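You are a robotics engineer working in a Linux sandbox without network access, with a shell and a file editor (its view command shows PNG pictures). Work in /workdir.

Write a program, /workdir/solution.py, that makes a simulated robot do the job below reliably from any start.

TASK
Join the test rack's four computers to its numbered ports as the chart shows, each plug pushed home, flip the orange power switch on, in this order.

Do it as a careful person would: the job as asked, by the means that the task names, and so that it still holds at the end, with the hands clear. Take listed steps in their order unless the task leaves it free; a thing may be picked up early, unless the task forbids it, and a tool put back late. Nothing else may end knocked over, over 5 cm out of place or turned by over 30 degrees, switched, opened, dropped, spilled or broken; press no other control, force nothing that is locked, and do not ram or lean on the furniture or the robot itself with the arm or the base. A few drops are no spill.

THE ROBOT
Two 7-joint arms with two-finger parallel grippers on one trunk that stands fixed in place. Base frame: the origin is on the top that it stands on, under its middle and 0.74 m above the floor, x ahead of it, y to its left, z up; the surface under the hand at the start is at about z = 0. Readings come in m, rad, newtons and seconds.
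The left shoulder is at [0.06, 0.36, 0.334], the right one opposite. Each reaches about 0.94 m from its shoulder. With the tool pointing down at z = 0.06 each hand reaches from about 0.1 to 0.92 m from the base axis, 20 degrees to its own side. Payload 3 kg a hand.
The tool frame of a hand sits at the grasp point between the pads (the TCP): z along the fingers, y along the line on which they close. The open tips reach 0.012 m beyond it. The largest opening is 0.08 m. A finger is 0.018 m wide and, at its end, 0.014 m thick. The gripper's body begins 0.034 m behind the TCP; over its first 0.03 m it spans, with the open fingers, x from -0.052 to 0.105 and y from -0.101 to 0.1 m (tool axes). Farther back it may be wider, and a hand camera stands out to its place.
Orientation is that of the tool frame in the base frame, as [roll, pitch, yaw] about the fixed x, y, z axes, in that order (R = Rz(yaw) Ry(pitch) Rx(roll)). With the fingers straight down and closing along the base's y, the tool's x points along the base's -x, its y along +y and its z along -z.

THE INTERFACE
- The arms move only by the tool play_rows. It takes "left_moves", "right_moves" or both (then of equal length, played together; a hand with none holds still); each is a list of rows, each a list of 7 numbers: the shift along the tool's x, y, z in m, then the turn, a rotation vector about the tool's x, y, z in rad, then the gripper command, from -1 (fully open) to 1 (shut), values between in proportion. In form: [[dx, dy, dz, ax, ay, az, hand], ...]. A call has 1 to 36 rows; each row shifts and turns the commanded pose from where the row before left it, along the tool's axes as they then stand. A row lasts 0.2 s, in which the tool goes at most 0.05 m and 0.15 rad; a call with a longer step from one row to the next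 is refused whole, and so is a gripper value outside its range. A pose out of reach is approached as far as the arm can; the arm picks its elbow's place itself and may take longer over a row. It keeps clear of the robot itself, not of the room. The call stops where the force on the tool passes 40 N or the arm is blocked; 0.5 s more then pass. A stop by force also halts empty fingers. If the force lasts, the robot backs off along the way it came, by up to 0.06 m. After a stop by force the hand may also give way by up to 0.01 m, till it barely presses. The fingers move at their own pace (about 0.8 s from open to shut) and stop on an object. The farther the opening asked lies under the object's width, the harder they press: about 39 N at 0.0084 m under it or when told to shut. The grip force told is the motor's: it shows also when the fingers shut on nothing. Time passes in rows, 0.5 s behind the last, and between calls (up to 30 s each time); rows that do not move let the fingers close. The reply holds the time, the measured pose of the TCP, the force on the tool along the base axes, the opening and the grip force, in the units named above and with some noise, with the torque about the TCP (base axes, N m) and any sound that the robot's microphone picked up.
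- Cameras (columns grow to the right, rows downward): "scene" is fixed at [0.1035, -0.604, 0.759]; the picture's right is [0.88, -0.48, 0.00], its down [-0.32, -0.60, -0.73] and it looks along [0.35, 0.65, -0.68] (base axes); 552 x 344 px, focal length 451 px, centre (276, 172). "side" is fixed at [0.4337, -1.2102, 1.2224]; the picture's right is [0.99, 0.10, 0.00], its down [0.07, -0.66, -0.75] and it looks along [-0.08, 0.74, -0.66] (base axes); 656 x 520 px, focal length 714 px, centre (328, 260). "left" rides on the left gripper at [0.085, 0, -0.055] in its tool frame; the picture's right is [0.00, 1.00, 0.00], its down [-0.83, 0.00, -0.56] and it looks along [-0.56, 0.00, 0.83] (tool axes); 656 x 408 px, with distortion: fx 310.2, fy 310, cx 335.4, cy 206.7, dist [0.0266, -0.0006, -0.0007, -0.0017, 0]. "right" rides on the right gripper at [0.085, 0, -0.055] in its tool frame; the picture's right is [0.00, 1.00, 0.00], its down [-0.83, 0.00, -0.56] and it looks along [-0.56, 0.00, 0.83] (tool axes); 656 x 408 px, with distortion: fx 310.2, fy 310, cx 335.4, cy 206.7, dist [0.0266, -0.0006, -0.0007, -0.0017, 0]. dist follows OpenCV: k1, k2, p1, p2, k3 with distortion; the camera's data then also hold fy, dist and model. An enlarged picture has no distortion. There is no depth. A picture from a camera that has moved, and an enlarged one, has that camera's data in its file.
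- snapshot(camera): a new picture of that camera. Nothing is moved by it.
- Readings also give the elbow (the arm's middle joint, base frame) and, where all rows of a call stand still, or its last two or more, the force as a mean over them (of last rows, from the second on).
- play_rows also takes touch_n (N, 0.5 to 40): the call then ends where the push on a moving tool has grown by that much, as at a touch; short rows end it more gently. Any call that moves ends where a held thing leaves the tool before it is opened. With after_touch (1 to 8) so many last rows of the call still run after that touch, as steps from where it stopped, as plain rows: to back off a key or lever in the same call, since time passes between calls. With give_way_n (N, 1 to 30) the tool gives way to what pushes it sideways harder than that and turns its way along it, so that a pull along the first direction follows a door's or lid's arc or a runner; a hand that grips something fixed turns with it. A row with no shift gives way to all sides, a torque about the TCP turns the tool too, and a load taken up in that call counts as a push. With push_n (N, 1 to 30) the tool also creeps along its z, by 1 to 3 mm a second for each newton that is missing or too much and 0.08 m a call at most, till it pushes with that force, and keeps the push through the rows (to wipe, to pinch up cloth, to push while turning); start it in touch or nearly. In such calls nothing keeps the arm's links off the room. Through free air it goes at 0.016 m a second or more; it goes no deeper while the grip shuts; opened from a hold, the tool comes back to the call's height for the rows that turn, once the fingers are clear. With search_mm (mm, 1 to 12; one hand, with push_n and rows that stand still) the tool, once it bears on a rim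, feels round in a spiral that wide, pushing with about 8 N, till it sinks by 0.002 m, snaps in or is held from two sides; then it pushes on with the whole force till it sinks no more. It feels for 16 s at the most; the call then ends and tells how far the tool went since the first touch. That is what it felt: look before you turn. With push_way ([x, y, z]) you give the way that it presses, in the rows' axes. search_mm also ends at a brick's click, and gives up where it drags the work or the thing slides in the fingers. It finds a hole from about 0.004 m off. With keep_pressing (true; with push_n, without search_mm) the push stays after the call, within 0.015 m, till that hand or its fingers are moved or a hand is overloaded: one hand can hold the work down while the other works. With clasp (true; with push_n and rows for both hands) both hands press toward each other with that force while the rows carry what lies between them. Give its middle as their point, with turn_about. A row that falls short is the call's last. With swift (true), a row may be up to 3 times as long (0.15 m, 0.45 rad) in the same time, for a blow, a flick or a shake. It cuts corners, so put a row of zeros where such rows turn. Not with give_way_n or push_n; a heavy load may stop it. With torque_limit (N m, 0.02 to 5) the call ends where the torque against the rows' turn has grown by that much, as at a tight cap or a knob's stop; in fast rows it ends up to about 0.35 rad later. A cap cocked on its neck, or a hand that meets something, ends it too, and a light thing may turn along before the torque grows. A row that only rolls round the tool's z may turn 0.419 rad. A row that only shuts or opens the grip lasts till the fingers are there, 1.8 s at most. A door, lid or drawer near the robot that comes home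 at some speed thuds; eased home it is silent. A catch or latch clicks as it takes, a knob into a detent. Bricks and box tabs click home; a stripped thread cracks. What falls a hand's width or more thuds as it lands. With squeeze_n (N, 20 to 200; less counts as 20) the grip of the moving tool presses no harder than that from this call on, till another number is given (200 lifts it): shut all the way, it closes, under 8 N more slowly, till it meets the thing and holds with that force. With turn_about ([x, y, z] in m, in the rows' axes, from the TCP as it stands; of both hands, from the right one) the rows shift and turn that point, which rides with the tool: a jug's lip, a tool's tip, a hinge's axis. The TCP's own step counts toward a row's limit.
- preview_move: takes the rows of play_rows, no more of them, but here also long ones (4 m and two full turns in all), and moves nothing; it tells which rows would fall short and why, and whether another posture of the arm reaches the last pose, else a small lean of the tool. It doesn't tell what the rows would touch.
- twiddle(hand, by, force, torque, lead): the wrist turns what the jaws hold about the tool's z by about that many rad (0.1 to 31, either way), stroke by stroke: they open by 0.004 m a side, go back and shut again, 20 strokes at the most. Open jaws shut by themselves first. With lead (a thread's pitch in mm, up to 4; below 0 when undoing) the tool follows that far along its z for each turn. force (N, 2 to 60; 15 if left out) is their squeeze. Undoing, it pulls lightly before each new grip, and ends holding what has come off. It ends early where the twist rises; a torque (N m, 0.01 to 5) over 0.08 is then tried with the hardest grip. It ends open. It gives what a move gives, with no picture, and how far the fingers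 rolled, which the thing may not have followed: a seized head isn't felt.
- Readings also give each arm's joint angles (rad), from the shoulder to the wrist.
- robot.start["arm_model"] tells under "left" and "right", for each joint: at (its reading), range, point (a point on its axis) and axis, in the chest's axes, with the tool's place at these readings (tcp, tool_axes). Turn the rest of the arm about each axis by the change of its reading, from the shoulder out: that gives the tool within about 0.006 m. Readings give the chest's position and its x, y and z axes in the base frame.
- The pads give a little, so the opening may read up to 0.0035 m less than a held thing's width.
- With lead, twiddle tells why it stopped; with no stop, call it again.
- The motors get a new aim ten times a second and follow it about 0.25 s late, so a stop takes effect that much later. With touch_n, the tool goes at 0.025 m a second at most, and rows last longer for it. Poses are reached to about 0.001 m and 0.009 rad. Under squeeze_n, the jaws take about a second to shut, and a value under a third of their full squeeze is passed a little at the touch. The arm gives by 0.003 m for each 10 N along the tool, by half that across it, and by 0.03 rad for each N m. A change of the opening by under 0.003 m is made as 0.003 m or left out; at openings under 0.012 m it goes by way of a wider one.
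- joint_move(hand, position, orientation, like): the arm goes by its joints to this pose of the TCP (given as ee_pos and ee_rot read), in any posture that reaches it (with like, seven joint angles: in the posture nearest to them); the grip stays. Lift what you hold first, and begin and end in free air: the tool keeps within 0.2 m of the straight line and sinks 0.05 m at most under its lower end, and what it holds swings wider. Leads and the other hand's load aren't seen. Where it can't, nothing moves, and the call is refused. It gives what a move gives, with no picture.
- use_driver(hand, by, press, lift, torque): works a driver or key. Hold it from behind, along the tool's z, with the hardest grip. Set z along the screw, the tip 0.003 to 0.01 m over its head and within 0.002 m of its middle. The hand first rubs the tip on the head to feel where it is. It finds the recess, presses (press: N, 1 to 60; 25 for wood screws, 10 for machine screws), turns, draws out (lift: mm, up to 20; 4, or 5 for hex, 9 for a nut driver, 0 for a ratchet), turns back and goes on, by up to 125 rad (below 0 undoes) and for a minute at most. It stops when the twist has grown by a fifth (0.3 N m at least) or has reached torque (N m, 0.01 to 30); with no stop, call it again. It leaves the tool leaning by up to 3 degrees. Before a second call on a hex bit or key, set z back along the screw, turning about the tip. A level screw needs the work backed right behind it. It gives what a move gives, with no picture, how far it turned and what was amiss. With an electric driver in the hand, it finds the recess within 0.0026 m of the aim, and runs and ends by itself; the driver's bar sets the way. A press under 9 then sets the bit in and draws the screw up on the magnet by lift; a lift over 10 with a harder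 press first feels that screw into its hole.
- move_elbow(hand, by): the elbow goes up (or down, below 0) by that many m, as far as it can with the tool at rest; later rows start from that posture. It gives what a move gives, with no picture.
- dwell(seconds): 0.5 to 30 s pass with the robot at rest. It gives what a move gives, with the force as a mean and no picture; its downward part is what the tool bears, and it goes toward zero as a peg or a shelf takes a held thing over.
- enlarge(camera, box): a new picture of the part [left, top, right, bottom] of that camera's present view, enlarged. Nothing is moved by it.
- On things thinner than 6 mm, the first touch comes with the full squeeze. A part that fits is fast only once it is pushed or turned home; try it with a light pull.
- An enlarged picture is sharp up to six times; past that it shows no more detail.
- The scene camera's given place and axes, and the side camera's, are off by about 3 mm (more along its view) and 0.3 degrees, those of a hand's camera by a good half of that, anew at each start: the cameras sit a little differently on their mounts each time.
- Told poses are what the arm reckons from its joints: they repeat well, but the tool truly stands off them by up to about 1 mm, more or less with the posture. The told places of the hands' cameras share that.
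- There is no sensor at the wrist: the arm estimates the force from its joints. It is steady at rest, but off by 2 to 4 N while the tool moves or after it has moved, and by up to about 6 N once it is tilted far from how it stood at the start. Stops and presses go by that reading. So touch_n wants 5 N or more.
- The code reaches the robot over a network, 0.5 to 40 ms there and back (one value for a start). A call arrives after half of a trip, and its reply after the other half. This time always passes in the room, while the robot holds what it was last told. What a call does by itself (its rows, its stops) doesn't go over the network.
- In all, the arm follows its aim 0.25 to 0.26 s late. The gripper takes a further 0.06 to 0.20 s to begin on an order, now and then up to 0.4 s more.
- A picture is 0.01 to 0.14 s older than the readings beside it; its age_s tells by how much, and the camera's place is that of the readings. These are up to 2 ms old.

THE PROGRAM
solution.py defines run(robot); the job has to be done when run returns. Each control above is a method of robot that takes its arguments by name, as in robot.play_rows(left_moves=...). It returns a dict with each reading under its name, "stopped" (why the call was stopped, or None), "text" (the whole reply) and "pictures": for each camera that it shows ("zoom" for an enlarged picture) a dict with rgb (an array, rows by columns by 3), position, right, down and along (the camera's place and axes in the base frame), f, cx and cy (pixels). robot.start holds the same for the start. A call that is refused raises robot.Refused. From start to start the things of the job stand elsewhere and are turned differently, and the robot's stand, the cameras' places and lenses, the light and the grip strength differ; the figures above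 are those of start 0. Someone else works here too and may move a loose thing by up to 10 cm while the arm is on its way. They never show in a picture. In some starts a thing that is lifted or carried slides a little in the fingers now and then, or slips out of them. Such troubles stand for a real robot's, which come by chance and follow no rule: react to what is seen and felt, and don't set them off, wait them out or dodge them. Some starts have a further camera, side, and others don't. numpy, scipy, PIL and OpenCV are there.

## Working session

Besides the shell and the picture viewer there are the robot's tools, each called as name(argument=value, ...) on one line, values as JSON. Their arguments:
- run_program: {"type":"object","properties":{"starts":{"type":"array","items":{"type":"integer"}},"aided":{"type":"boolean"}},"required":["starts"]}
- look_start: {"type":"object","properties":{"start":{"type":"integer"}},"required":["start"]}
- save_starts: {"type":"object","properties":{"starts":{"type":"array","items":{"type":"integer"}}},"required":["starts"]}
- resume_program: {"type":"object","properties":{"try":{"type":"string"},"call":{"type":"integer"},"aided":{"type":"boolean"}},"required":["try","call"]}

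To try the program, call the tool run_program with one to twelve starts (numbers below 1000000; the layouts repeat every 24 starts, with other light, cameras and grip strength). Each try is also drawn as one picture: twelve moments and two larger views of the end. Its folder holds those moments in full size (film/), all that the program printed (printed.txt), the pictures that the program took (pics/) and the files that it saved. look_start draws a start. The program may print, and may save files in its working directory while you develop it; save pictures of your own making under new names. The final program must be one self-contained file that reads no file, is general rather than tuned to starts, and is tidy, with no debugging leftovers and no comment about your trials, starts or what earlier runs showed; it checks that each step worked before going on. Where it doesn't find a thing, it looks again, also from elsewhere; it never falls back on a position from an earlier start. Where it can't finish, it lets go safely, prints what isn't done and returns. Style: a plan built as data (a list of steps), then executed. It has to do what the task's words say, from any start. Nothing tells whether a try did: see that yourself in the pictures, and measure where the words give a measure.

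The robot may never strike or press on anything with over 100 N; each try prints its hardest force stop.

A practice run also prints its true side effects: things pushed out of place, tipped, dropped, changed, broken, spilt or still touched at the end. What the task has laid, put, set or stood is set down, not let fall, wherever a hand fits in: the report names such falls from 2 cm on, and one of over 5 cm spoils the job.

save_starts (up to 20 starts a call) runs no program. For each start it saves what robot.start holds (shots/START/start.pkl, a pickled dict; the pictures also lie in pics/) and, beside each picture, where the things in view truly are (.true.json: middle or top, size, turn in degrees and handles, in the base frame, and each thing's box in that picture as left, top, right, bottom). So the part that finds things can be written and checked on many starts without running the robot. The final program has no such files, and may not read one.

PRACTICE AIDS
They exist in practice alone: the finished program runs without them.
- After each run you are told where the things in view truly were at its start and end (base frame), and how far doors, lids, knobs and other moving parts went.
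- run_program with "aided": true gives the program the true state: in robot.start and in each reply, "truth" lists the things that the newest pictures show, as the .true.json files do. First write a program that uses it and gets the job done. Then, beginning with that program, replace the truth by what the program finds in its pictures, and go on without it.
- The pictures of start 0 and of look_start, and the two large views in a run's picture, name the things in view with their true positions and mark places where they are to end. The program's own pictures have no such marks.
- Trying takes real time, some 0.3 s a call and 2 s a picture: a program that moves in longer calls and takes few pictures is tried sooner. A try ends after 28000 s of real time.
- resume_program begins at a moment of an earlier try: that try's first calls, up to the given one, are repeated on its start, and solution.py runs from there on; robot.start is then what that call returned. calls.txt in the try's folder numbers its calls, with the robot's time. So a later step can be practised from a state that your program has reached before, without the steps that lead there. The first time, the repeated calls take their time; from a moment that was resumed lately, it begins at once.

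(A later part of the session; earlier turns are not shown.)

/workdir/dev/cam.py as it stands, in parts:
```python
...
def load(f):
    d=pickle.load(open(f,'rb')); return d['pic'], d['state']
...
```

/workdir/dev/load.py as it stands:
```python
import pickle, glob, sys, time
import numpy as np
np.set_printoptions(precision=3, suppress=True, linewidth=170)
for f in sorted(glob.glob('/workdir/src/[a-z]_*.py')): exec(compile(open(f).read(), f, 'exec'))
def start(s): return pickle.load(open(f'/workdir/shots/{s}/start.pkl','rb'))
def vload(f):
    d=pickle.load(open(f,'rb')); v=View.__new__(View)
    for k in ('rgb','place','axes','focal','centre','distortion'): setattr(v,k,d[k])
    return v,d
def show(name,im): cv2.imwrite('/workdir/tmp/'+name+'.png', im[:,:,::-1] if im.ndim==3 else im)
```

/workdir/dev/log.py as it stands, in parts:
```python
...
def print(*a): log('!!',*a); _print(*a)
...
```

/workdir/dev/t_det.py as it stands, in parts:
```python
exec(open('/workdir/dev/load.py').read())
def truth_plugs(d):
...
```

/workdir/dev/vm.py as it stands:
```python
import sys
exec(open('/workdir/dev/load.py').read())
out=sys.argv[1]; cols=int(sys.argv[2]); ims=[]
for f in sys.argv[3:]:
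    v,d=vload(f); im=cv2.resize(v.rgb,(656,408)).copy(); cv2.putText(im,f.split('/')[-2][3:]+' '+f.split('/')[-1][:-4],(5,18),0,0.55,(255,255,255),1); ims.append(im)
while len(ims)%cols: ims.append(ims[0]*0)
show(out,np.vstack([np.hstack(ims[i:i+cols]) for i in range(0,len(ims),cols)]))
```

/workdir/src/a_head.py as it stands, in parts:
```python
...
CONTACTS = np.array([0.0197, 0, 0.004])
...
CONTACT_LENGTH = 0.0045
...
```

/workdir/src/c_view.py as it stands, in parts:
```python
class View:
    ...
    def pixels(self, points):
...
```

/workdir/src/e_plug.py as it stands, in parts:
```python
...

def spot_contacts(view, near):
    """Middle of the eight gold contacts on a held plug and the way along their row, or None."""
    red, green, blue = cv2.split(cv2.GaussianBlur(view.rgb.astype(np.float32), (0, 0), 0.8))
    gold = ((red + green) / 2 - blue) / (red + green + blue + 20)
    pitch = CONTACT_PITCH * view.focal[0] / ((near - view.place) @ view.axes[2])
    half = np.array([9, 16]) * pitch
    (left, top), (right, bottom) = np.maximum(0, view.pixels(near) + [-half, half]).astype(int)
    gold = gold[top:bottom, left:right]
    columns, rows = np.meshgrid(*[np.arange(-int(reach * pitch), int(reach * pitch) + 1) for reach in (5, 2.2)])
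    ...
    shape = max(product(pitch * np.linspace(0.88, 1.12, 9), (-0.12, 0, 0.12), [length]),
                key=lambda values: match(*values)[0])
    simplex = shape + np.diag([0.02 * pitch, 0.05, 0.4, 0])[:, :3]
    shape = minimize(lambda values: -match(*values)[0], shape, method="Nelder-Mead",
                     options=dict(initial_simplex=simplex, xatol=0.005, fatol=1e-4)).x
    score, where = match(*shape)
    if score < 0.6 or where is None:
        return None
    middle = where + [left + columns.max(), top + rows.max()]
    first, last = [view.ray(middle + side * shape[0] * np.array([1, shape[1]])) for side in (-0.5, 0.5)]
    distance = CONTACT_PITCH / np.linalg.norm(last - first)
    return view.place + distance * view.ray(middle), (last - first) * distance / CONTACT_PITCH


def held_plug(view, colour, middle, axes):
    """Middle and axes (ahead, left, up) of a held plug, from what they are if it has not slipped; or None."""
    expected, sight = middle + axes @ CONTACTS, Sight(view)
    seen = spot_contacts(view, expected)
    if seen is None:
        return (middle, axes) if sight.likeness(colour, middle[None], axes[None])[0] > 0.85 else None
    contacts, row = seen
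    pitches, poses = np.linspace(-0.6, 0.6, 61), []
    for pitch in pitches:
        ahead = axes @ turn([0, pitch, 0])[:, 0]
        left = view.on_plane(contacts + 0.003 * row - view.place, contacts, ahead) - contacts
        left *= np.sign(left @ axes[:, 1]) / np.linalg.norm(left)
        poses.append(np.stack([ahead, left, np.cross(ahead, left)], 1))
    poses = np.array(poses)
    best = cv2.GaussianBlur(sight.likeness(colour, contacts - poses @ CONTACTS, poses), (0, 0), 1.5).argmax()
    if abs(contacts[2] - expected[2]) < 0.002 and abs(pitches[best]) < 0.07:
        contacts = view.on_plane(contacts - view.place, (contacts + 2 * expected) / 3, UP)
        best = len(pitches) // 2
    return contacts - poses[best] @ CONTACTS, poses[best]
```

View /workdir/runs/017_start14/film.png

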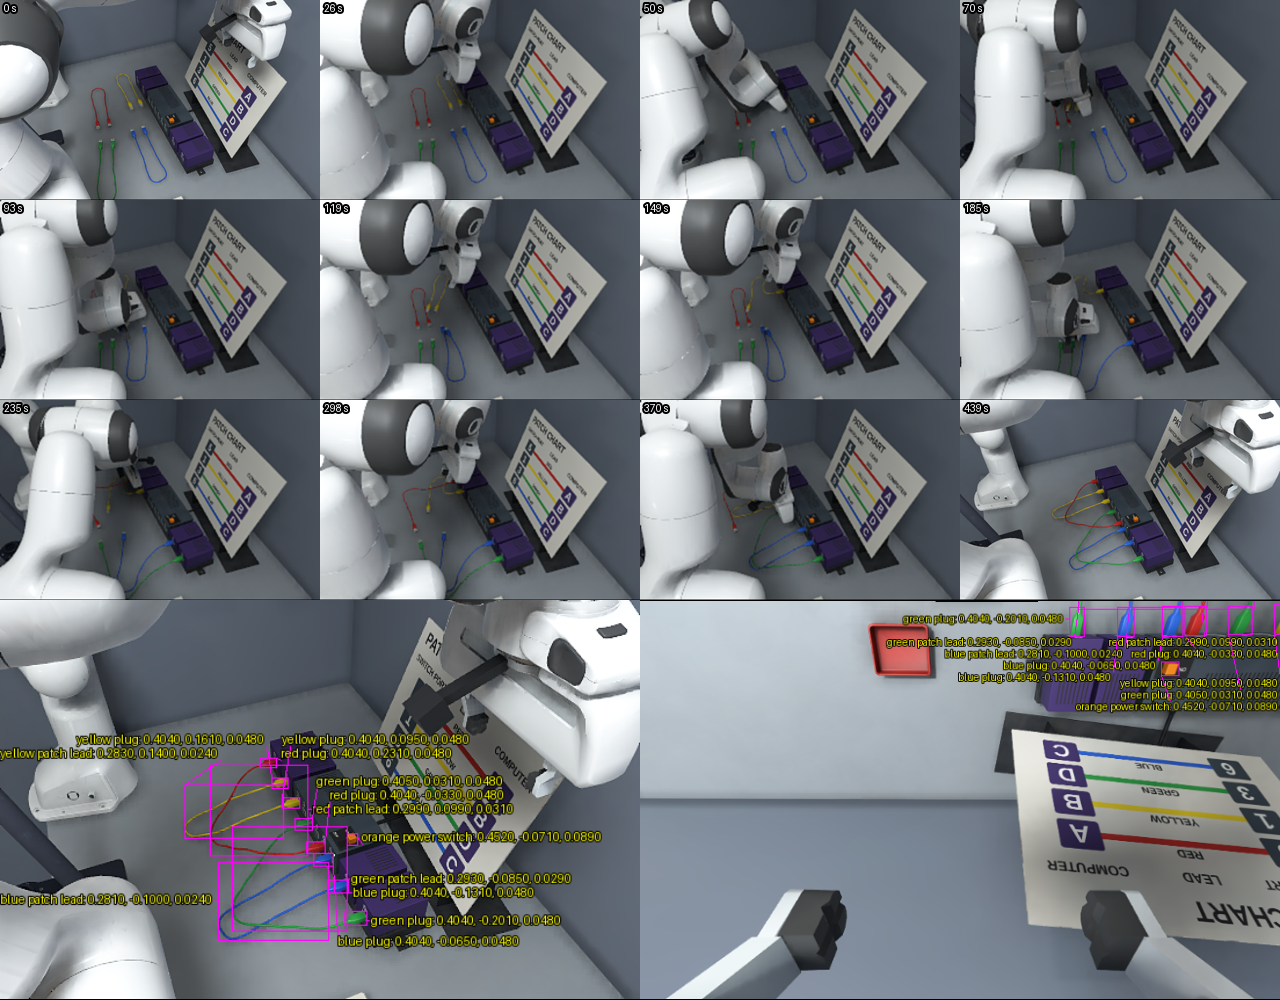

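```bash
cd /workdir && cat > dev/lg.sh <<'EOF'
#!/bin/bash
# compact log: no move lines unless they stop
grep -v -E '^  [0-9]+ [rl] (play_|joint)' "$1" | grep -v -E 'PIC v[0-9]+_(locate|read)' | sed -E 's/,90\)/)/g; s/,6\|/|/g' | cut -c1-${2:-200}
EOF
chmod +x dev/lg.sh; dev/lg.sh runs/017_start4/log.txt | grep -v '^< loose' ; python dev/vm.py a 2 runs/017_start0/v017*.pkl runs/017_start0/v018*.pkl $(ls runs/017_start4/v*_loose*.pkl | tail -1) runs/017_start0/v016*.pkl
```

```text
> get_ready
> locate_rack
< find_rack Rack(415.1,65.0,0.0000)
< fit_rack Rack(414.1,64.7,-0.0006)
> read_wiring
< read_chart {'red': (0, 6), 'yellow': (1, 2), 'green': (9, 4), 'blue': (
> make_room
  PIC v008_loose_plugs b(331,7|87) b(287,9|87) g(384,-101|85) g(340,-97|85) r(258,118|-111) r(217,134|-111) y(379,136|-96) y(335,141|-96)
> shift g(383,-101|85|0.92)
< carry False
> shift g(339,-97|85|0.92) . [g(383,-101|85|0.92)]
< carry False
> draw_back S(1.6 [359. -99.  20.]->[274. -99.  18.] top0) .
  PIC v009_loose_plugs b(292,5|64) b(277,7|69) g(384,-100|77) g(271,-92|93) r(258,118|-111) r(217,134|-111) y(379,136|-96) y(335,141|-96)
> shift g(383,-101|79|0.92)
< carry False
> shift g(270,-93|95|0.93) . [g(383,-101|79|0.92)]
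> take g(270,-93|95|0.93) right [. .] G(sk0.0 t0.05 r0.12 a-3 o25)
  PIC v010_take b(292,5|64) b(277,7|69) g(384,-100|77) g(271,-92|93) r(258,118|-111) r(217,134|-111) y(379,136|-96) y(335,141|-96)
> let_go
< carry True
  PIC v011_loose_plugs b(292,6|75) b(277,7|69) g(381,-99|50) g(198,-102|102) r(258,118|-111) r(217,134|-111) y(379,136|-96) y(335,141|-96)
  PIC v012_loose_plugs b(292,6|75) b(277,7|69) g(381,-99|50) g(198,-102|102) r(258,118|-111) r(217,134|-111) y(379,136|-96) y(335,141|-96)
  PIC v013_loose_plugs b(292,6|75) b(277,7|69) g(381,-99|50) g(198,-102|102) r(258,118|-111) r(217,134|-111) y(379,136|-96) y(335,141|-96)
  PIC v014_loose_plugs b(292,6|75) b(277,7|69) g(381,-99|50) g(198,-102|102) r(258,118|-111) r(217,134|-111) y(379,136|-96) y(335,141|-96)
> shift g(380,-100|51|0.91)
< carry False
> draw_back S(3.8 [ 391. -113.   22.]->[311. -97.  18.] top1) .
  PIC v015_loose_plugs b(292,6|75) b(277,7|69) g(297,-86|83) g(198,-102|104) r(258,118|-111) r(217,134|-111) y(379,136|-96) y(335,141|-96)
  PIC v016_loose_plugs b(292,6|75) b(277,7|69) g(297,-86|83) g(198,-102|104) r(258,118|-111) r(217,134|-111) y(379,136|-96) y(335,141|-96)
  PIC v017_loose_plugs b(292,6|75) b(277,7|69) g(297,-86|83) g(198,-102|104) r(258,118|-111) r(217,134|-111) y(379,136|-96) y(335,141|-96)
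> shift y(378,137|-97|0.95)
< carry False
> shift y(334,141|-98|0.96) . [y(378,137|-97|0.95)]
< carry False
> shift r(258,118|-110|0.95) . [y(378,137|-97|0.95) y(334,141|-98|0.96)]
> take r(258,118|-110|0.95) right [. .] G(sk0.0 t0.05 r0.00 a-3 o25)
  PIC v018_take b(292,6|75) b(277,7|69) g(297,-86|83) g(198,-102|104) r(258,118|-111) r(217,134|-111) y(379,136|-96) y(335,141|-96)
> let_go
< carry True
  PIC v019_loose_plugs b(292,6|75) b(277,7|69) g(297,-86|83) g(198,-102|104) r(255,107|-111) r(217,134|-110) y(379,136|-96) y(335,141|-96)
> shift y(378,136|-97|0.95)
< carry False
> shift y(335,141|-96|0.95) . [y(378,136|-97|0.95)]
< carry False
> draw_back S(2.6 [355. 144.  21.]->[279. 176.  18.] top0) .
  PIC v020_loose_plugs b(292,6|75) b(277,7|69) g(297,-86|83) g(198,-102|104) r(228,123|-112) r(217,134|-110) y(379,136|-96) y(260,169|-122)
  PIC v021_loose_plugs b(292,6|75) b(277,7|69) g(297,-86|83) g(198,-102|104) r(228,123|-112) r(217,134|-110) y(379,136|-96) y(260,169|-122)
  PIC v022_loose_plugs b(292,6|75) b(277,7|69) g(297,-86|83) g(198,-102|104) r(228,123|-112) r(217,134|-110) y(379,136|-96) y(260,169|-122)
> shift y(378,137|-98|0.95)
< carry False
> draw_back S(1.7 [395. 138.  22.]->[313. 139.  18.] top0) .
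  PIC v023_loose_plugs b(292,6|75) b(277,7|69) g(297,-86|83) g(198,-102|104) r(228,123|-112) r(217,134|-110) y(297,154|-127) y(260,169|-122)
  PIC v024_loose_plugs b(292,6|75) b(277,7|69) g(297,-86|83) g(198,-102|104) r(228,123|-112) r(217,134|-110) y(297,154|-127) y(260,169|-122)
> shift r(415,-374|78|0.87)
< carry False
!! make room: the fingers cannot get at a red plug
> let_go
> make_room
  PIC v025_loose_plugs b(292,6|75) b(277,7|69) g(297,-86|83) g(198,-102|104) r(228,123|-112) r(217,134|-110) y(297,154|-127) y(260,169|-122)
  PIC v026_loose_plugs b(292,6|75) b(277,7|69) g(297,-86|83) g(198,-102|104) r(228,123|-112) r(217,134|-110) y(297,154|-127) y(260,169|-122)
  PIC v027_loose_plugs b(292,6|75) b(277,7|69) g(297,-86|83) g(198,-102|104) r(228,123|-112) r(217,134|-110) y(297,154|-127) y(260,169|-122)
  PIC v028_loose_plugs b(292,6|75) b(277,7|69) g(297,-86|83) g(198,-102|104) r(228,123|-112) r(217,134|-110) y(297,154|-127) y(260,169|-122)
> shift r(412,-378|-163|0.87)
< carry False
!! make room: the fingers cannot get at a red plug
> let_go
> make_room
  PIC v029_loose_plugs b(292,6|75) b(277,7|69) g(297,-86|83) g(198,-102|104) r(228,123|-112) r(217,134|-110) y(297,154|-127) y(260,169|-122)
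  PIC v030_loose_plugs b(292,6|75) b(277,7|69) g(297,-86|83) g(198,-102|104) r(228,123|-112) r(217,134|-110) y(297,154|-127) y(260,169|-122)
  PIC v031_loose_plugs b(292,6|75) b(277,7|69) g(297,-86|83) g(198,-102|104) r(228,123|-112) r(217,134|-110) y(297,154|-127) y(260,169|-122)
  PIC v032_loose_plugs b(292,6|75) b(277,7|69) g(297,-86|83) g(198,-102|104) r(228,123|-112) r(217,134|-110) y(297,154|-127) y(260,169|-122)
> plug_in yellow 1
  PIC v033_loose_plugs b(292,6|75) b(277,7|69) g(297,-86|83) g(198,-102|104) r(228,123|-112) r(217,134|-110) y(297,154|-127) y(260,169|-122)
> take y(297,154|-127|0.95) right [. .] G(sk0.0 t0.05 r0.00 a-3 o25 REV)
  PIC v034_take b(292,6|75) b(277,7|69) g(297,-86|83) g(198,-102|104) r(228,123|-112) r(217,134|-110) y(297,154|-127) y(260,169|-122)
  PIC v035_plug_in b(292,6|75) b(277,7|69) g(297,-86|83) g(198,-102|104) r(228,123|-115) r(217,134|-109) y(356,210,48|-1,93) y(266,175|-117)
< held_plug [[0.3558 0.21   0.0475] rot[-0.006 -0.08  -0.001]]
> insert yellow 1 [0.3558 0.21   0.0475] rot[-0.006 -0.08  -0.001]
> plug_in blue 8
  PIC v036_loose_plugs b(292,6|75) b(277,7|69) g(297,-86|83) g(198,-102|104) r(228,123|-115) r(217,134|-109) y(404,211,49|0,88) y(266,175|-117)
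  PIC v037_loose_plugs b(292,6|75) b(277,7|69) g(297,-86|83) g(198,-102|104) r(228,123|-115) r(217,134|-109) y(404,211,49|0,88) y(266,175|-117)
> shift b(291,4|75|0.94) .
< carry False
> shift b(278|66|0.94) . [b(291,4|75|0.94)]
< carry False
!! plug the blue lead into its computer: the fingers cannot get at a blue plug
> let_go
> plug_in blue 8
  PIC v038_loose_plugs b(292,6|75) b(277,7|69) g(297,-86|83) g(198,-102|104) r(228,123|-115) r(217,134|-109) y(404,211,49|0,88) y(266,175|-117)
  PIC v039_loose_plugs b(292,6|75) b(277,7|69) g(297,-86|83) g(198,-102|104) r(228,123|-115) r(217,134|-109) y(404,211,49|0,88) y(266,175|-117)
  PIC v040_loose_plugs b(292,6|75) b(277,7|69) g(297,-86|83) g(198,-102|104) r(228,123|-115) r(217,134|-109) y(404,211,49|0,88) y(266,175|-117)
  PIC v041_loose_plugs b(292,6|75) b(277,7|69) g(297,-86|83) g(198,-102|104) r(228,123|-115) r(217,134|-109) y(404,211,49|0,88) y(266,175|-117)
> take b(291,4|74|0.93) right [. .] G(sk0.0 t0.05 r0.00 a-3 o25)
  PIC v042_take b(292,6|75) b(277,7|69) g(297,-86|83) g(198,-102|104) r(228,123|-115) r(217,134|-109) y(404,211,49|0,88) y(266,175|-117)
!! plug the blue lead into its computer: something is in the fingers' way at the blue plug
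> let_go
> plug_in blue 8
  PIC v043_loose_plugs b(292,6|75) b(277,7|69) g(297,-86|83) g(198,-102|104) r(228,123|-115) r(217,134|-109) y(404,211,49|0,88) y(266,175|-117)
  PIC v044_loose_plugs b(292,6|75) b(277,7|69) g(297,-86|83) g(198,-102|104) r(228,123|-115) r(217,134|-109) y(404,211,49|0,88) y(266,175|-117)
  PIC v045_loose_plugs b(292,6|75) b(277,7|69) g(297,-86|83) g(198,-102|104) r(228,123|-115) r(217,134|-109) y(404,211,49|0,88) y(266,175|-117)
> shift b(292|77|0.88) .
< carry False
> shift b(277|67|0.93) . [b(292|77|0.88)]
< carry False
!! plug the blue lead into its computer: the fingers cannot get at a blue plug
> let_go
!! Not done: plug the blue lead into its computer; plug the green lead into its computer; plug the red lead into its computer; plug the yellow lead into its port; plug the blue lead into its port; plu
END {1: 'yellow'}
```

View /workdir/tmp/a.png

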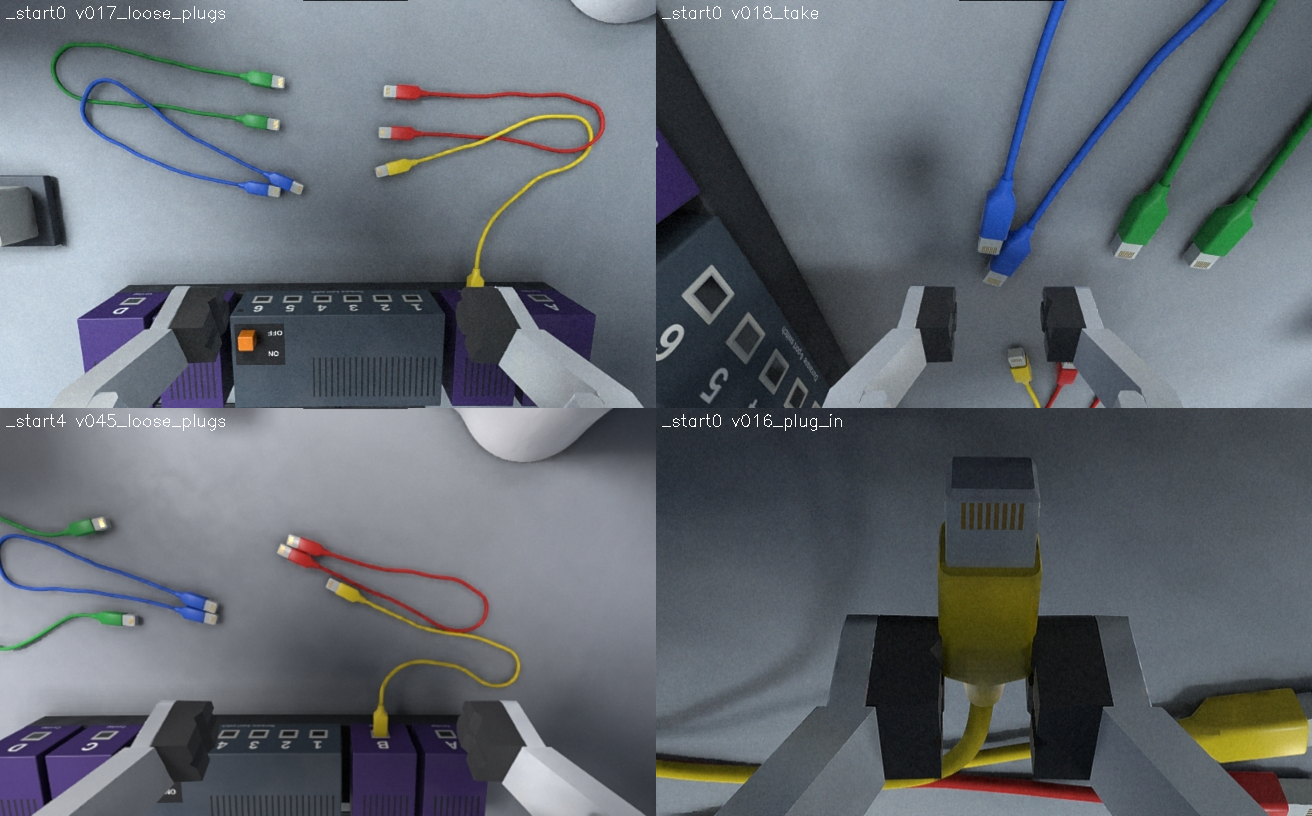

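```bash
cd /workdir && python dev/t_det.py runs/017_start4/v0{11,12,13,14,20,21,22,25,26,27,28,36,37,38,39,40,41,43,44,45}_loose_plugs.pkl | cut -c1-220; dev/lg.sh runs/017_start14/log.txt 260 | grep -v -E '^< loose|_take' | grep -A100 'plug_in yellow 1' | grep -E 'take|held|plug_in |standing|carry|!!' | sed -E 's/ [rgby]\([0-9]+,-?[0-9]+\|-?[0-9]+\)//g; s/ [rgby]\(40[45],[^)]*\)//g'; grep -E 'STOP' runs/017_start14/log.txt | cut -c1-60,160-400
```

```text
start4 v011 r0.4/-0/0.95 r0.4/-0/0.96 y0.2/-1/0.97 y0.6/-1/0.94 g1.0/0/0.92 g1.2/-1/0.92 MISS b[277.   7.   6.] b1.5/-1/0.93  0.4s
start4 v012 r0.1/-0/0.94 r0.3/1/0.94 y0.1/-1/0.95 y0.4/-1/0.96 g0.8/0/0.94 g0.8/-1/0.93 b0.6/-2/0.94 MISS b[292.   6.   6.]  0.4s
start4 v013 r1.2/-0/0.96 r0.5/-0/0.94 y0.6/0/0.95 y1.6/-1/0.94 g0.9/-1/0.89 g1.3/2/0.91 b1.2/-2/0.93 MISS b[292.   6.   6.]  0.4s
start4 v014 r0.5/-0/0.94 r0.2/-0/0.96 y0.2/-1/0.94 y0.8/-1/0.97 g1.0/0/0.91 g1.2/1/0.91 b0.9/-2/0.94 b2.1/0/0.93  0.4s
start4 v020 r3.6/-133/0.93 MISS r[228. 123.   6.] y0.5/-1/0.95 y0.6/-1/0.95 g0.7/-1/0.91 g0.8/0/0.92 MISS b[277.   7.   6.] b1.7/-1/0.93  0.4s
start4 v021 r4.2/-135/0.94 MISS r[228. 123.   6.] y0.5/-2/0.97 y1.2/-2/0.95 g1.4/-1/0.94 g1.0/0/0.95 MISS b[277.   7.   6.] b1.4/0/0.94 ['EXTRA r[ 415. -373.    6.] 0.87'] 0.4s
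start4 v022 r0.8/1/0.93 r0.9/1/0.93 y0.5/-1/0.94 y1.5/-2/0.95 g0.4/-1/0.90 g1.1/1/0.90 b0.6/-2/0.93 b2.2/2/0.89  0.4s
start4 v025 r3.6/-133/0.93 MISS r[228. 123.   6.] y0.5/-2/0.96 y0.5/-0/0.95 g0.9/-1/0.91 g0.4/0/0.93 MISS b[277.   7.   6.] b1.5/-1/0.93  0.4s
start4 v026 r4.4/-134/0.94 MISS r[228. 123.   6.] y0.5/-2/0.96 y0.2/-1/0.94 g1.0/1/0.94 g0.8/1/0.94 MISS b[277.   7.   6.] b1.2/-1/0.94 ['EXTRA r[ 412. -378.    6.] 0.87'] 0.4s
start4 v027 r1.2/1/0.93 MISS r[228. 123.   6.] y0.5/-1/0.93 y1.0/-0/0.95 g1.6/-1/0.89 g1.4/1/0.91 b0.9/-2/0.93 b2.6/2/0.89  0.3s
start4 v028 r4.0/-134/0.94 MISS r[228. 123.   6.] y0.0/-1/0.96 y0.5/-1/0.93 g0.6/-1/0.91 g0.4/-1/0.93 b0.9/-2/0.94 MISS b[292.   6.   6.]  0.4s
start4 v036 r3.2/-135/0.93 MISS r[228. 123.   6.] y0.4/-1/0.96 g1.2/1/0.92 g0.9/0/0.93 MISS b[277.   7.   6.] b1.9/-1/0.93  0.4s
start4 v037 r4.3/-135/0.94 MISS r[228. 123.   6.] y0.1/-1/0.96 g1.0/-1/0.94 g0.5/0/0.95 b0.9/-3/0.94 b1.9/0/0.94 ['EXTRA r[ 412. -377.    6.] 0.86'] 0.4s
start4 v038 r3.5/-134/0.92 MISS r[228. 123.   6.] y0.7/-2/0.96 g0.7/1/0.92 g0.8/0/0.93 MISS b[277.   7.   6.] b1.7/-1/0.93  0.4s
start4 v039 r3.8/-134/0.94 MISS r[228. 123.   6.] y0.7/-2/0.96 g1.1/-1/0.95 g1.1/0/0.95 b0.7/-2/0.94 MISS b[292.   6.   6.] ['EXTRA r[ 415. -373.    6.] 0.87'] 0.4s
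start4 v040 r1.4/1/0.93 MISS r[228. 123.   6.] y0.4/1/0.94 g1.1/-1/0.89 g1.0/1/0.91 b1.2/-2/0.94 MISS b[292.   6.   6.] ['EXTRA r[230. 136.   6.] 0.88'] 0.3s
start4 v041 r3.6/-135/0.93 MISS r[228. 123.   6.] y0.2/-1/0.96 g0.6/-1/0.92 g0.5/0/0.92 MISS b[277.   7.   6.] b1.7/0/0.94  0.4s
start4 v043 r3.5/-134/0.92 MISS r[228. 123.   6.] y0.3/-2/0.97 g0.8/-1/0.92 g0.8/0/0.93 MISS b[277.   7.   6.] b1.5/-1/0.93  0.4s
start4 v044 r4.4/-134/0.94 MISS r[228. 123.   6.] y0.6/-2/0.96 g0.6/-1/0.93 g0.8/1/0.94 MISS b[277.   7.   6.] b1.2/0/0.94 ['EXTRA r[ 412. -378.    6.] 0.87'] 0.4s
start4 v045 r1.1/1/0.93 MISS r[228. 123.   6.] y0.3/0/0.94 g0.6/-1/0.89 g0.5/0/0.91 b0.9/-2/0.93 b0.5/2/0.88 ['EXTRA r[230. 136.   6.] 0.88'] 0.3s
> plug_in yellow 1
> take y(292,148|-123|0.95) right [. .] G(sk0.0 t0.05 r0.00 a-3 o21 REV)
  PIC v017_plug_in y(355,161,48|-1)
< held_plug [[0.3553 0.1615 0.0483] rot[-0.003  0.    -0.   ]]
> plug_in blue 8
> take b(295|96|0.96) right [. .] G(sk0.2 t0.05 r0.00 a-7 o29)
  PIC v020_plug_in b(362,-131,48|0)
< held_plug [[ 0.3613 -0.1308  0.0481] rot[-0.  0. -0.]]
> plug_in green 9
> take g(225,-24|72|0.96) right [. .] G(sk0.0 t0.05 r0.00 a-3 o25)
  PIC v023_plug_in g(356,-200,48|0)
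< held_plug [[ 0.355  -0.1995  0.0483] rot[ 0.001 -0.    -0.   ]]
> plug_in red 0
> take r(241,86|-92|0.98) right [. .] G(sk0.0 t0.25 r0.00 a-3 o25 REV)
  PIC v026_plug_in r(359,230,48|-1)
< held_plug [[0.3591 0.2302 0.0468] rot[-0.007 -0.1   -0.   ]]
> plug_in yellow 2
> take r(199,93|-87|0.97) right [. .] G(sk0.0 t0.25 r0.00 a-3 o25)
< carry True
> take y(260,159|-108|0.96) right [. .] G(sk0.0 t0.05 r0.00 a-3 o25 REV)
  PIC v031_plug_in y(357,95,48|0,94)
< held_plug [[0.3566 0.0953 0.0475] rot[-0.003 -0.08  -0.   ]]
> plug_in blue 7
> take b(273,-7|69|0.97) right [. .] G(sk0.0 t0.05 r0.00 a-3 o25)
  PIC v034_plug_in b(355,-65,48|0)
< held_plug [[ 0.3549 -0.065   0.0481] rot[-0.002  0.    -0.   ]]
> plug_in green 4
> take g(185,-11|89|0.93) right [. .] G(sk0.0 t0.05 r0.00 a-3 o25)
  PIC v037_plug_in g(356,31,48|1,91)
< held_plug [[0.356  0.031  0.0485] rot[-0.006  0.    -0.   ]]
> plug_in red 6
> take r(184,80|-92|0.97) right [. .] G(sk0.0 t0.05 r0.00 a-3 o25 REV)
  PIC v040_plug_in r(355,-33,48|0)
< held_plug [[ 0.3556 -0.0326  0.0485] rot[ 0.003 -0.    -0.   ]]
< standing_out -0.0005
< standing_out -0.0010
< standing_out -0.0020
< standing_out -0.0015
< standing_out -0.0015
< standing_out -0.0010
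< standing_out -0.0010
< standing_out -0.0010
  142 r play_ 402.3 161.2 58.6 F -3 1 -1 w13.1  STOP stoppedow t the right tool went since the first touch: [0.009, -0.0003, 0.0006] heard: snap
  173 r play_ 396.0 -131.1 59.6 F -5 -0 -2 w13.0  STOP stopp now t the right tool went since the first touch: [0.0095, 0.0, 0.0009] heard: snap
  202 r play_ 402.3 -201.1 59.2 F -2 1 -1 w13.1  STOP stoppenow t the right tool went since the first touch: [0.011, -0.0003, 0.0009] heard: snap
  235 r play_ 392.9 231.8 60.9 F -4 0 -2 w13.0  STOP stoppedow t the right tool went since the first touch: [0.0028, 0.0009, 0.0002]
  240 r play_ 393.1 231.3 61.3 F -2 5 -4 w13.0  STOP stoppedow t the right tool went since the first touch: [0.0002, -0.0005, 0.0003]
  321 r play_ 402.7 95.0 60.3 F -3 1 -2 w13.0  STOP stopped w t the right tool went since the first touch: [0.0094, -0.0003, 0.0004] heard: snap
  351 r play_ 402.5 -64.8 59.1 F -4 2 -1 w13.0  STOP stoppedow t the right tool went since the first touch: [0.0093, -0.0002, 0.0006] heard: snap
  378 r play_ 401.9 30.8 58.3 F -4 0 -1 w13.0  STOP stopped w t the right tool went since the first touch: [0.0095, -0.0001, 0.0006] heard: snap
  407 r play_ 402.4 -32.8 59.4 F -4 2 -2 w13.0  STOP stoppedow t the right tool went since the first touch: [0.0092, 0.0001, 0.0006] heard: snap
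```

```bash
cd /workdir && grep -A22 'PIC v026' runs/017_start14/log.txt | cut -c1-330 | sed -E 's/stopped in row.*the right tool/../' ; grep -h -o -E 'PIC v0[0-9]+_plug_in|[rgby]\(3[0-9]+,-?[0-9]+,4[5-9]\|[^)]*\)|held_plug.*' runs/017_*/log.txt | paste - - - ; python dev/vm.py a 2 runs/017_start14/v0{26,31,17,20}*.pkl
```

```text
  PIC v026_plug_in b(404,-131,48|0,89) b(273,-7,6|69,90) g(404,-201,49|0,88) g(185,-12,6|88,90) r(359,230,48|-1,90) r(199,93,6|-84,90) y(404,161,48|0,89) y(259,159,6|-108,90)
< held_plug [[0.3591 0.2302 0.0468] rot[-0.007 -0.1   -0.   ]]
> insert red 0 [0.3591 0.2302 0.0468] rot[-0.007 -0.1   -0.   ]
  225 r play_ 365.7 230.6 60.1 F -3 2 -2 w13.0  
  226 r play_ 380.5 230.7 60.2 F -2 -1 -0 w13.0  
  227 r play_ 388.3 230.9 60.8 F -2 3 0 w13.0  TOUCH
  235 r play_ 392.9 231.8 60.9 F -4 0 -2 w13.0  STOP .. went since the first touch: [0.0028, 0.0009, 0.0002]
  240 r play_ 393.1 231.3 61.3 F -2 5 -4 w13.0  STOP .. went since the first touch: [0.0002, -0.0005, 0.0003]
  244 r play_ 400.3 231.4 59.0 F -13 -3 -1 w13.1   heard: snap
  261 r play_ 400.3 231.5 59.0 F -10 -2 -3 w13.0   the right tool went since the first touch: [0.0, 0.0001, 0.0]
  262 r play_ 400.3 231.5 58.9 F -1 1 -2 w18.0  
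  263 r play_ 404.6 231.1 82.9 F -1 0 -2 w18.0  
  264 r play_ 378.8 231.9 88.0 F -1 -0 -3 w18.0  
> plug_in yellow 2
  268 r joint 315.2 15.2 270.1 F -1 3 -2 w18.0 [1.3, -0.1, -0.4, 2.3, 0.3, 1.2, 0.7] 
  270 r play_ 315.3 15.3 270.1 F -1 3 -2 w79.6  
  PIC v027_loose_plugs b(404,-131,48|0,89) b(273,-7,6|69,90) g(404,-201,49|0,88) g(185,-12,6|88,90) r(405,231,48|0,89) r(199,93,6|-86,90) y(404,161,48|0,89) y(259,159,6|-108,90)
< loose_plugs [b(273,-8|67|0.97) y(259,159|-109|0.95) r(199,93|-87|0.97) g(185,-12|88|0.94)]
> take r(199,93|-87|0.97) right [. .] G(sk0.0 t0.25 r0.00 a-3 o25)
  272 r play_ 315.2 15.3 270.1 F -1 3 -2 w24.8  
  278 r joint 199.3 98.5 73.7 F 1 -1 -2 w24.8 [0.9, 0.4, 0.4, 2.3, -0.3, 0.7, -3.2] 
  PIC v028_take b(404,-131,48|0,89) b(273,-7,6|69,90) g(404,-201,49|0,88) g(185,-12,6|88,90) r(405,231,48|0,89) r(199,93,6|-86,90) y(404,161,48|0,89) y(259,159,6|-108,90)
  279 r play_ 198.6 97.1 46.5 F -2 0 -2 w24.8  
PIC v016_plug_in	y(365,211,48|-1,95)	held_plug [[0.3646 0.2102 0.0482] rot[-0.017 -0.14   0.001]]
PIC v017_plug_in	y(355,161,48|-1,90)	held_plug [[0.3553 0.1615 0.0483] rot[-0.003  0.    -0.   ]]
PIC v020_plug_in	b(362,-131,48|0,90)	held_plug [[ 0.3613 -0.1308  0.0481] rot[-0.  0. -0.]]
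PIC v023_plug_in	g(356,-200,48|0,90)	held_plug [[ 0.355  -0.1995  0.0483] rot[ 0.001 -0.    -0.   ]]
PIC v026_plug_in	r(359,230,48|-1,90)	held_plug [[0.3591 0.2302 0.0468] rot[-0.007 -0.1   -0.   ]]
PIC v031_plug_in	y(357,95,48|0,94)	held_plug [[0.3566 0.0953 0.0475] rot[-0.003 -0.08  -0.   ]]
PIC v034_plug_in	b(355,-65,48|0,90)	held_plug [[ 0.3549 -0.065   0.0481] rot[-0.002  0.    -0.   ]]
PIC v037_plug_in	g(356,31,48|1,91)	held_plug [[0.356  0.031  0.0485] rot[-0.006  0.    -0.   ]]
PIC v040_plug_in	r(355,-33,48|0,90)	held_plug [[ 0.3556 -0.0326  0.0485] rot[ 0.003 -0.    -0.   ]]
PIC v035_plug_in	y(356,210,48|-1,93)	held_plug [[0.3558 0.21   0.0475] rot[-0.006 -0.08  -0.001]]
```

View /workdir/tmp/a.png

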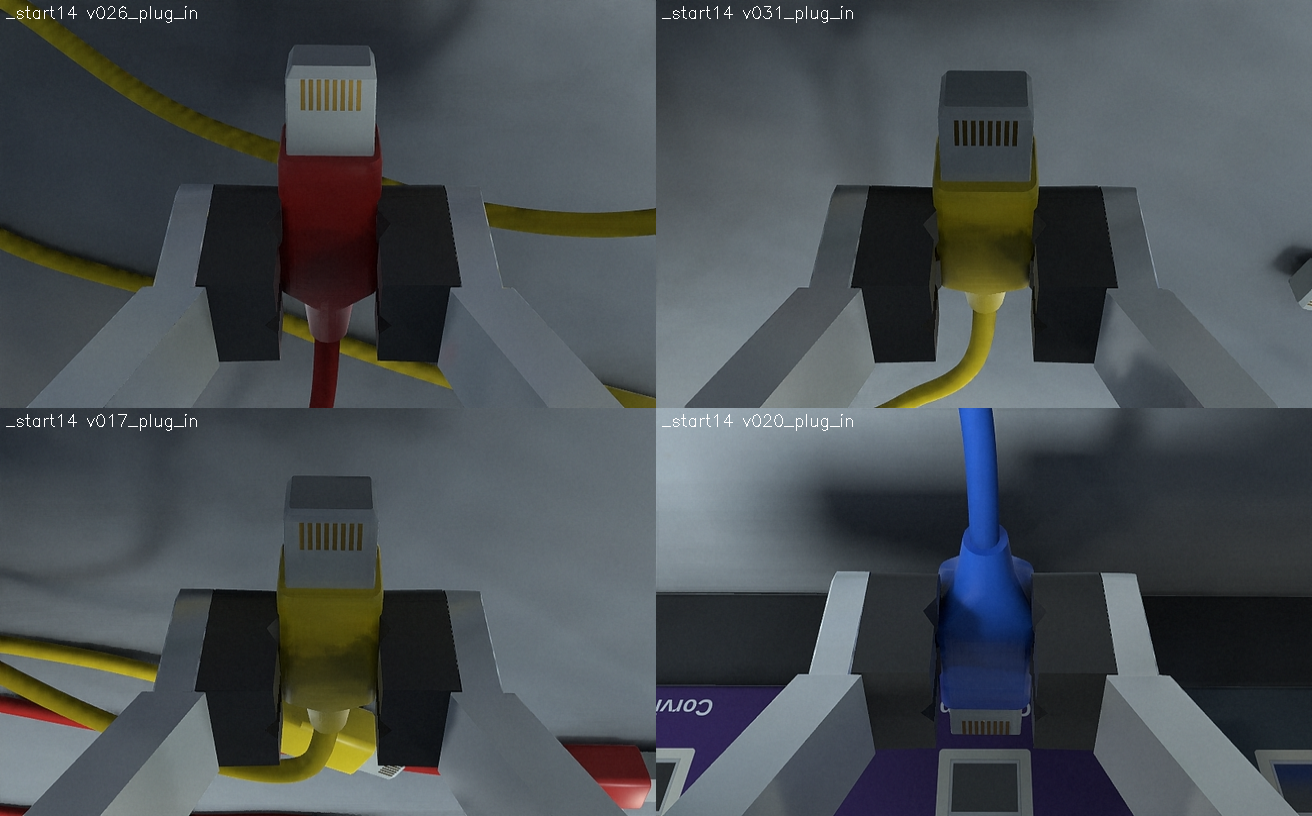

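```bash
cd /workdir && cat > dev/t_pitch.py <<'EOF'
exec(open('/workdir/dev/load.py').read())
src=open('/workdir/src/e_plug.py').read()
a=src.index('def spot_contacts'); b=src.index('def held_plug')
exec(src[a:b].replace("    middle = where +","    globals()['DBG']=(shape,score,pitch)\n    middle = where +"))
for f in sys.argv[1:]:
    v,d=vload(f)
    T=[t for t in d['truth'] if 'plug' in t['name'] and np.linalg.norm(np.array(t['centre'])-d['tcp'])<0.03]
    if not T: continue
    t=T[0]; col=t['name'].split()[0]; mid=np.array(t['centre']); tp=np.radians(t['tilt']-90)
    exp=np.r_[mid[:2],0.048]+CONTACTS
    s=spot_contacts(v,exp)
    rev=d['tool'][0,0]>0; tilt=np.arcsin(d['tool'][0,2])
    if s is None: print(f[5:],'none',rev,'%.2f'%tilt); continue
    c,row=s; shape,score,p=DBG
    ray=(c-v.place); dist=np.linalg.norm(ray); ray/=dist
    # apparent length of a 1 m segment along x for pitches
    L=shape[2]*p  # px
    ps=np.linspace(-.6,.6,121); ls=[abs(np.diff(v.pixels(c+np.outer([-.5,.5],CONTACT_LENGTH*np.array([np.cos(q),0,np.sin(q)])))[:,1])[0]) for q in ps]
    ls=np.array(ls); i=np.argmin(abs(ls-L)+ 1e-3*abs(ps))
    h=held_plug(v,col,np.r_[mid[:2],0.048],np.eye(3))
    print(f[5:34],col[0],'REV' if rev else '   ','t%.2f'%tilt,'true %.3f'%tp,'| len %.1f/%.1f p %.2f (slope %.1f px/.1) sc %.2f'%(L,ls[60],ps[i],ls[65]-ls[55],score),'| dz %.1f (true %.1f) dx %.1f'%((c-exp)[2]*1e3,(mid[2]-0.048+0.0197*tp)*1e3,(c-exp)[0]*1e3),'| sil %.2f'%h[1][2,0])
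EOF
python dev/t_pitch.py runs/017_*/v*_plug_in.pkl runs/014_*/v*_seat.pkl
```

```text
017_start0/v016_plug_in.pkl y REV t0.05 true 0.087 | len 26.0/29.0 p 0.12 (slope -2.2 px/.1) sc 0.97 | dz 2.9 (true 1.7) dx -1.2 | sil 0.14
017_start14/v017_plug_in.pkl y REV t0.05 true 0.000 | len 26.1/27.4 p 0.05 (slope -2.6 px/.1) sc 0.97 | dz 0.4 (true 0.0) dx 0.4 | sil 0.00
017_start14/v020_plug_in.pkl b     t0.05 true 0.000 | len 13.8/13.3 p 0.02 (slope 2.8 px/.1) sc 0.69 | dz 0.7 (true 0.0) dx -1.8 | sil 0.00
017_start14/v023_plug_in.pkl g     t0.05 true 0.000 | len 14.2/14.3 p 0.00 (slope 2.8 px/.1) sc 0.68 | dz 0.6 (true 0.0) dx -1.7 | sil 0.00
017_start14/v026_plug_in.pkl r REV t0.25 true 0.000 | len 30.1/31.4 p 0.07 (slope -1.7 px/.1) sc 0.96 | dz 0.8 (true 0.0) dx -0.4 | sil 0.10
017_start14/v031_plug_in.pkl y REV t0.05 true 0.070 | len 23.9/27.4 p 0.13 (slope -2.6 px/.1) sc 0.95 | dz 1.1 (true 1.4) dx -0.8 | sil 0.08
017_start14/v034_plug_in.pkl b     t0.05 true 0.000 | len 14.0/14.2 p -0.01 (slope 2.8 px/.1) sc 0.89 | dz 0.4 (true 0.0) dx -0.8 | sil 0.00
017_start14/v037_plug_in.pkl g     t0.05 true 0.017 | len 14.1/14.2 p 0.00 (slope 2.8 px/.1) sc 0.93 | dz 1.0 (true 0.3) dx -1.2 | sil 0.00
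017_start14/v040_plug_in.pkl r REV t0.05 true 0.000 | len 26.1/27.3 p 0.05 (slope -2.5 px/.1) sc 0.98 | dz 0.6 (true 0.0) dx 0.7 | sil 0.00
017_start4/v035_plug_in.pkl y REV t0.05 true 0.052 | len 24.1/27.5 p 0.13 (slope -2.5 px/.1) sc 0.96 | dz 1.0 (true 1.0) dx -0.6 | sil 0.08
014_start0/v017_seat.pkl b     t0.25 true 0.035 | len 10.1/8.7 p 0.06 (slope 2.5 px/.1) sc 0.72 | dz 0.8 (true 0.7) dx -1.8 | sil 0.00
014_start0/v020_seat.pkl b     t0.05 true 0.000 | len 13.9/14.2 p -0.01 (slope 2.6 px/.1) sc 0.90 | dz 0.8 (true 0.0) dx -1.8 | sil 0.00
014_start0/v023_seat.pkl y REV t0.25 true 0.035 | len 27.8/29.2 p 0.09 (slope -1.5 px/.1) sc 0.97 | dz 1.0 (true 0.7) dx -0.8 | sil 0.22
014_start0/v026_seat.pkl y REV t0.05 true 0.524 | len 9.9/25.2 p 0.51 (slope -2.4 px/.1) sc 0.77 | dz 3.1 (true 3.3) dx -4.5 | sil 0.56
014_start0/v029_seat.pkl y REV t0.05 true 0.035 | len 23.8/25.9 p 0.08 (slope -2.3 px/.1) sc 0.97 | dz 1.8 (true 1.7) dx -0.1 | sil 0.08
014_start0/v032_seat.pkl y REV t0.05 true 0.052 | len 24.0/26.4 p 0.10 (slope -2.3 px/.1) sc 0.97 | dz 2.2 (true 2.0) dx -0.2 | sil 0.08
014_start0/v035_seat.pkl y REV t0.04 true 0.000 | len 24.1/25.7 p 0.07 (slope -2.3 px/.1) sc 0.96 | dz 0.7 (true 0.0) dx 0.1 | sil 0.00
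014_start0/v043_seat.pkl y     t0.45 true 0.000 | len 10.2/1.7 p -0.53 (slope 2.3 px/.1) sc 0.65 | dz 10.2 (true 1.0) dx 28.6 | sil 0.50
014_start14/v022_seat.pkl y REV t0.05 true 0.000 | len 27.6/27.8 p 0.01 (slope -2.5 px/.1) sc 0.98 | dz 0.3 (true 0.0) dx 0.4 | sil 0.00
014_start14/v040_seat.pkl b     t0.05 true 0.000 | len 14.1/14.3 p -0.01 (slope 2.7 px/.1) sc 0.75 | dz -0.5 (true -1.0) dx -1.4 | sil 0.00
014_start14/v044_seat.pkl b     t0.05 true 0.000 | len 14.1/14.3 p -0.01 (slope 2.8 px/.1) sc 0.89 | dz 0.5 (true 0.0) dx -1.2 | sil 0.00
014_start14/v073_seat.pkl g     t0.05 true 0.000 | len 14.6/14.4 p 0.01 (slope 2.8 px/.1) sc 0.70 | dz 0.7 (true 0.0) dx -1.9 | sil 0.00
014_start14/v076_seat.pkl g     t0.05 true 0.000 | len 13.9/14.2 p -0.01 (slope 2.8 px/.1) sc 0.90 | dz 0.6 (true 0.0) dx -0.7 | sil 0.00
014_start2/v016_seat.pkl b     t0.05 true 0.017 | len 13.9/13.5 p 0.01 (slope 2.7 px/.1) sc 0.65 | dz 2.1 (true 1.3) dx -2.1 | sil -0.04
014_start2/v019_seat.pkl b     t0.05 true 0.000 | len 13.9/13.6 p 0.01 (slope 2.7 px/.1) sc 0.64 | dz 1.7 (true 1.0) dx -1.7 | sil 0.00
014_start2/v022_seat.pkl b     t0.05 true 0.000 | len 13.8/13.6 p 0.01 (slope 2.7 px/.1) sc 0.64 | dz 1.2 (true 0.0) dx -1.5 | sil 0.00
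014_start2/v025_seat.pkl b     t0.05 true 0.000 | len 13.9/13.5 p 0.01 (slope 2.7 px/.1) sc 0.66 | dz 1.1 (true 0.0) dx -2.5 | sil 0.00
014_start2/v028_seat.pkl b     t0.05 true 0.000 | len 13.9/13.5 p 0.02 (slope 2.7 px/.1) sc 0.64 | dz 1.8 (true 0.0) dx -2.4 | sil 0.00
014_start2/v031_seat.pkl b     t0.05 true 0.000 | len 12.2/13.4 p -0.05 (slope 2.7 px/.1) sc 0.83 | dz 1.2 (true 0.0) dx -1.6 | sil 0.00
014_start2/v034_seat.pkl y REV t0.05 true 0.000 | len 23.9/25.5 p 0.06 (slope -2.4 px/.1) sc 0.97 | dz 0.3 (true 0.0) dx 1.2 | sil 0.00
014_start2/v037_seat.pkl y REV t0.05 true 0.000 | len 23.9/25.6 p 0.07 (slope -2.4 px/.1) sc 0.95 | dz 0.5 (true 0.0) dx 1.3 | sil 0.00
014_start2/v040_seat.pkl y REV t0.05 true 0.000 | len 24.0/25.7 p 0.07 (slope -2.4 px/.1) sc 0.93 | dz 0.9 (true 0.0) dx 0.7 | sil 0.00
014_start2/v043_seat.pkl none False 0.25
014_start2/v046_seat.pkl none False 0.25
014_start2/v049_seat.pkl none False 0.25
014_start2/v052_seat.pkl none False 0.45
014_start2/v055_seat.pkl none False 0.45
014_start2/v058_seat.pkl none False 0.45
014_start2/v061_seat.pkl none False 0.45
014_start2/v064_seat.pkl none False 0.45
014_start2/v067_seat.pkl none False 0.45
014_start2/v070_seat.pkl none False 0.45
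014_start2/v073_seat.pkl none False 0.45
014_start2/v076_seat.pkl none False 0.45
014_start2/v079_seat.pkl none False 0.45
014_start2/v082_seat.pkl none False 0.05
014_start2/v085_seat.pkl g     t0.05 true 0.000 | len 14.0/13.5 p 0.02 (slope 2.7 px/.1) sc 0.62 | dz 2.2 (true 1.0) dx -2.1 | sil -0.02
014_start2/v088_seat.pkl g     t0.05 true 0.000 | len 14.1/13.6 p 0.02 (slope 2.7 px/.1) sc 0.65 | dz 1.0 (true 0.0) dx -2.4 | sil 0.00
014_start2/v091_seat.pkl g     t0.05 true 0.087 | len 15.6/13.6 p 0.07 (slope 2.9 px/.1) sc 0.81 | dz 5.3 (true 4.7) dx -1.9 | sil 0.06
014_start2/v094_seat.pkl g     t0.05 true 0.070 | len 15.7/13.7 p 0.07 (slope 2.8 px/.1) sc 0.78 | dz 5.3 (true 4.4) dx -2.0 | sil 0.04
014_start2/v097_seat.pkl g     t0.05 true 0.087 | len 15.8/13.5 p 0.08 (slope 2.9 px/.1) sc 0.81 | dz 5.5 (true 4.7) dx -1.9 | sil 0.08
014_start2/v100_seat.pkl g     t0.05 true 0.000 | len 13.3/13.4 p -0.01 (slope 2.7 px/.1) sc 0.82 | dz 0.8 (true 0.0) dx -1.2 | sil 0.00
014_start2/v103_seat.pkl r REV t0.25 true 0.000 | len 27.8/29.1 p 0.08 (slope -1.7 px/.1) sc 0.96 | dz 1.3 (true 0.0) dx 0.2 | sil 0.14
014_start2/v106_seat.pkl r REV t0.25 true 0.000 | len 27.8/29.0 p 0.07 (slope -1.7 px/.1) sc 0.97 | dz 1.4 (true 1.0) dx 0.6 | sil 0.16
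014_start2/v109_seat.pkl r REV t0.25 true 0.000 | len 27.1/29.0 p 0.11 (slope -1.7 px/.1) sc 0.96 | dz 0.8 (true 0.0) dx 0.6 | sil 0.16
014_start2/v112_seat.pkl r REV t0.25 true 0.000 | len 27.8/29.0 p 0.07 (slope -1.7 px/.1) sc 0.95 | dz 1.1 (true 0.0) dx 0.2 | sil 0.14
014_start2/v115_seat.pkl r REV t0.25 true 0.000 | len 27.7/29.0 p 0.07 (slope -1.7 px/.1) sc 0.93 | dz 1.1 (true 0.0) dx 0.7 | sil 0.14
014_start2/v118_seat.pkl r REV t0.25 true 0.000 | len 27.8/29.0 p 0.07 (slope -1.7 px/.1) sc 0.96 | dz 1.5 (true 0.0) dx 1.0 | sil 0.18
014_start2/v121_seat.pkl r REV t0.25 true 0.000 | len 27.8/28.8 p 0.06 (slope -1.7 px/.1) sc 0.97 | dz 0.7 (true 0.0) dx 0.8 | sil 0.16
014_start2/v124_seat.pkl r REV t0.05 true 0.000 | len 23.9/25.3 p 0.06 (slope -2.4 px/.1) sc 0.97 | dz 0.9 (true 0.0) dx 0.4 | sil 0.00
```

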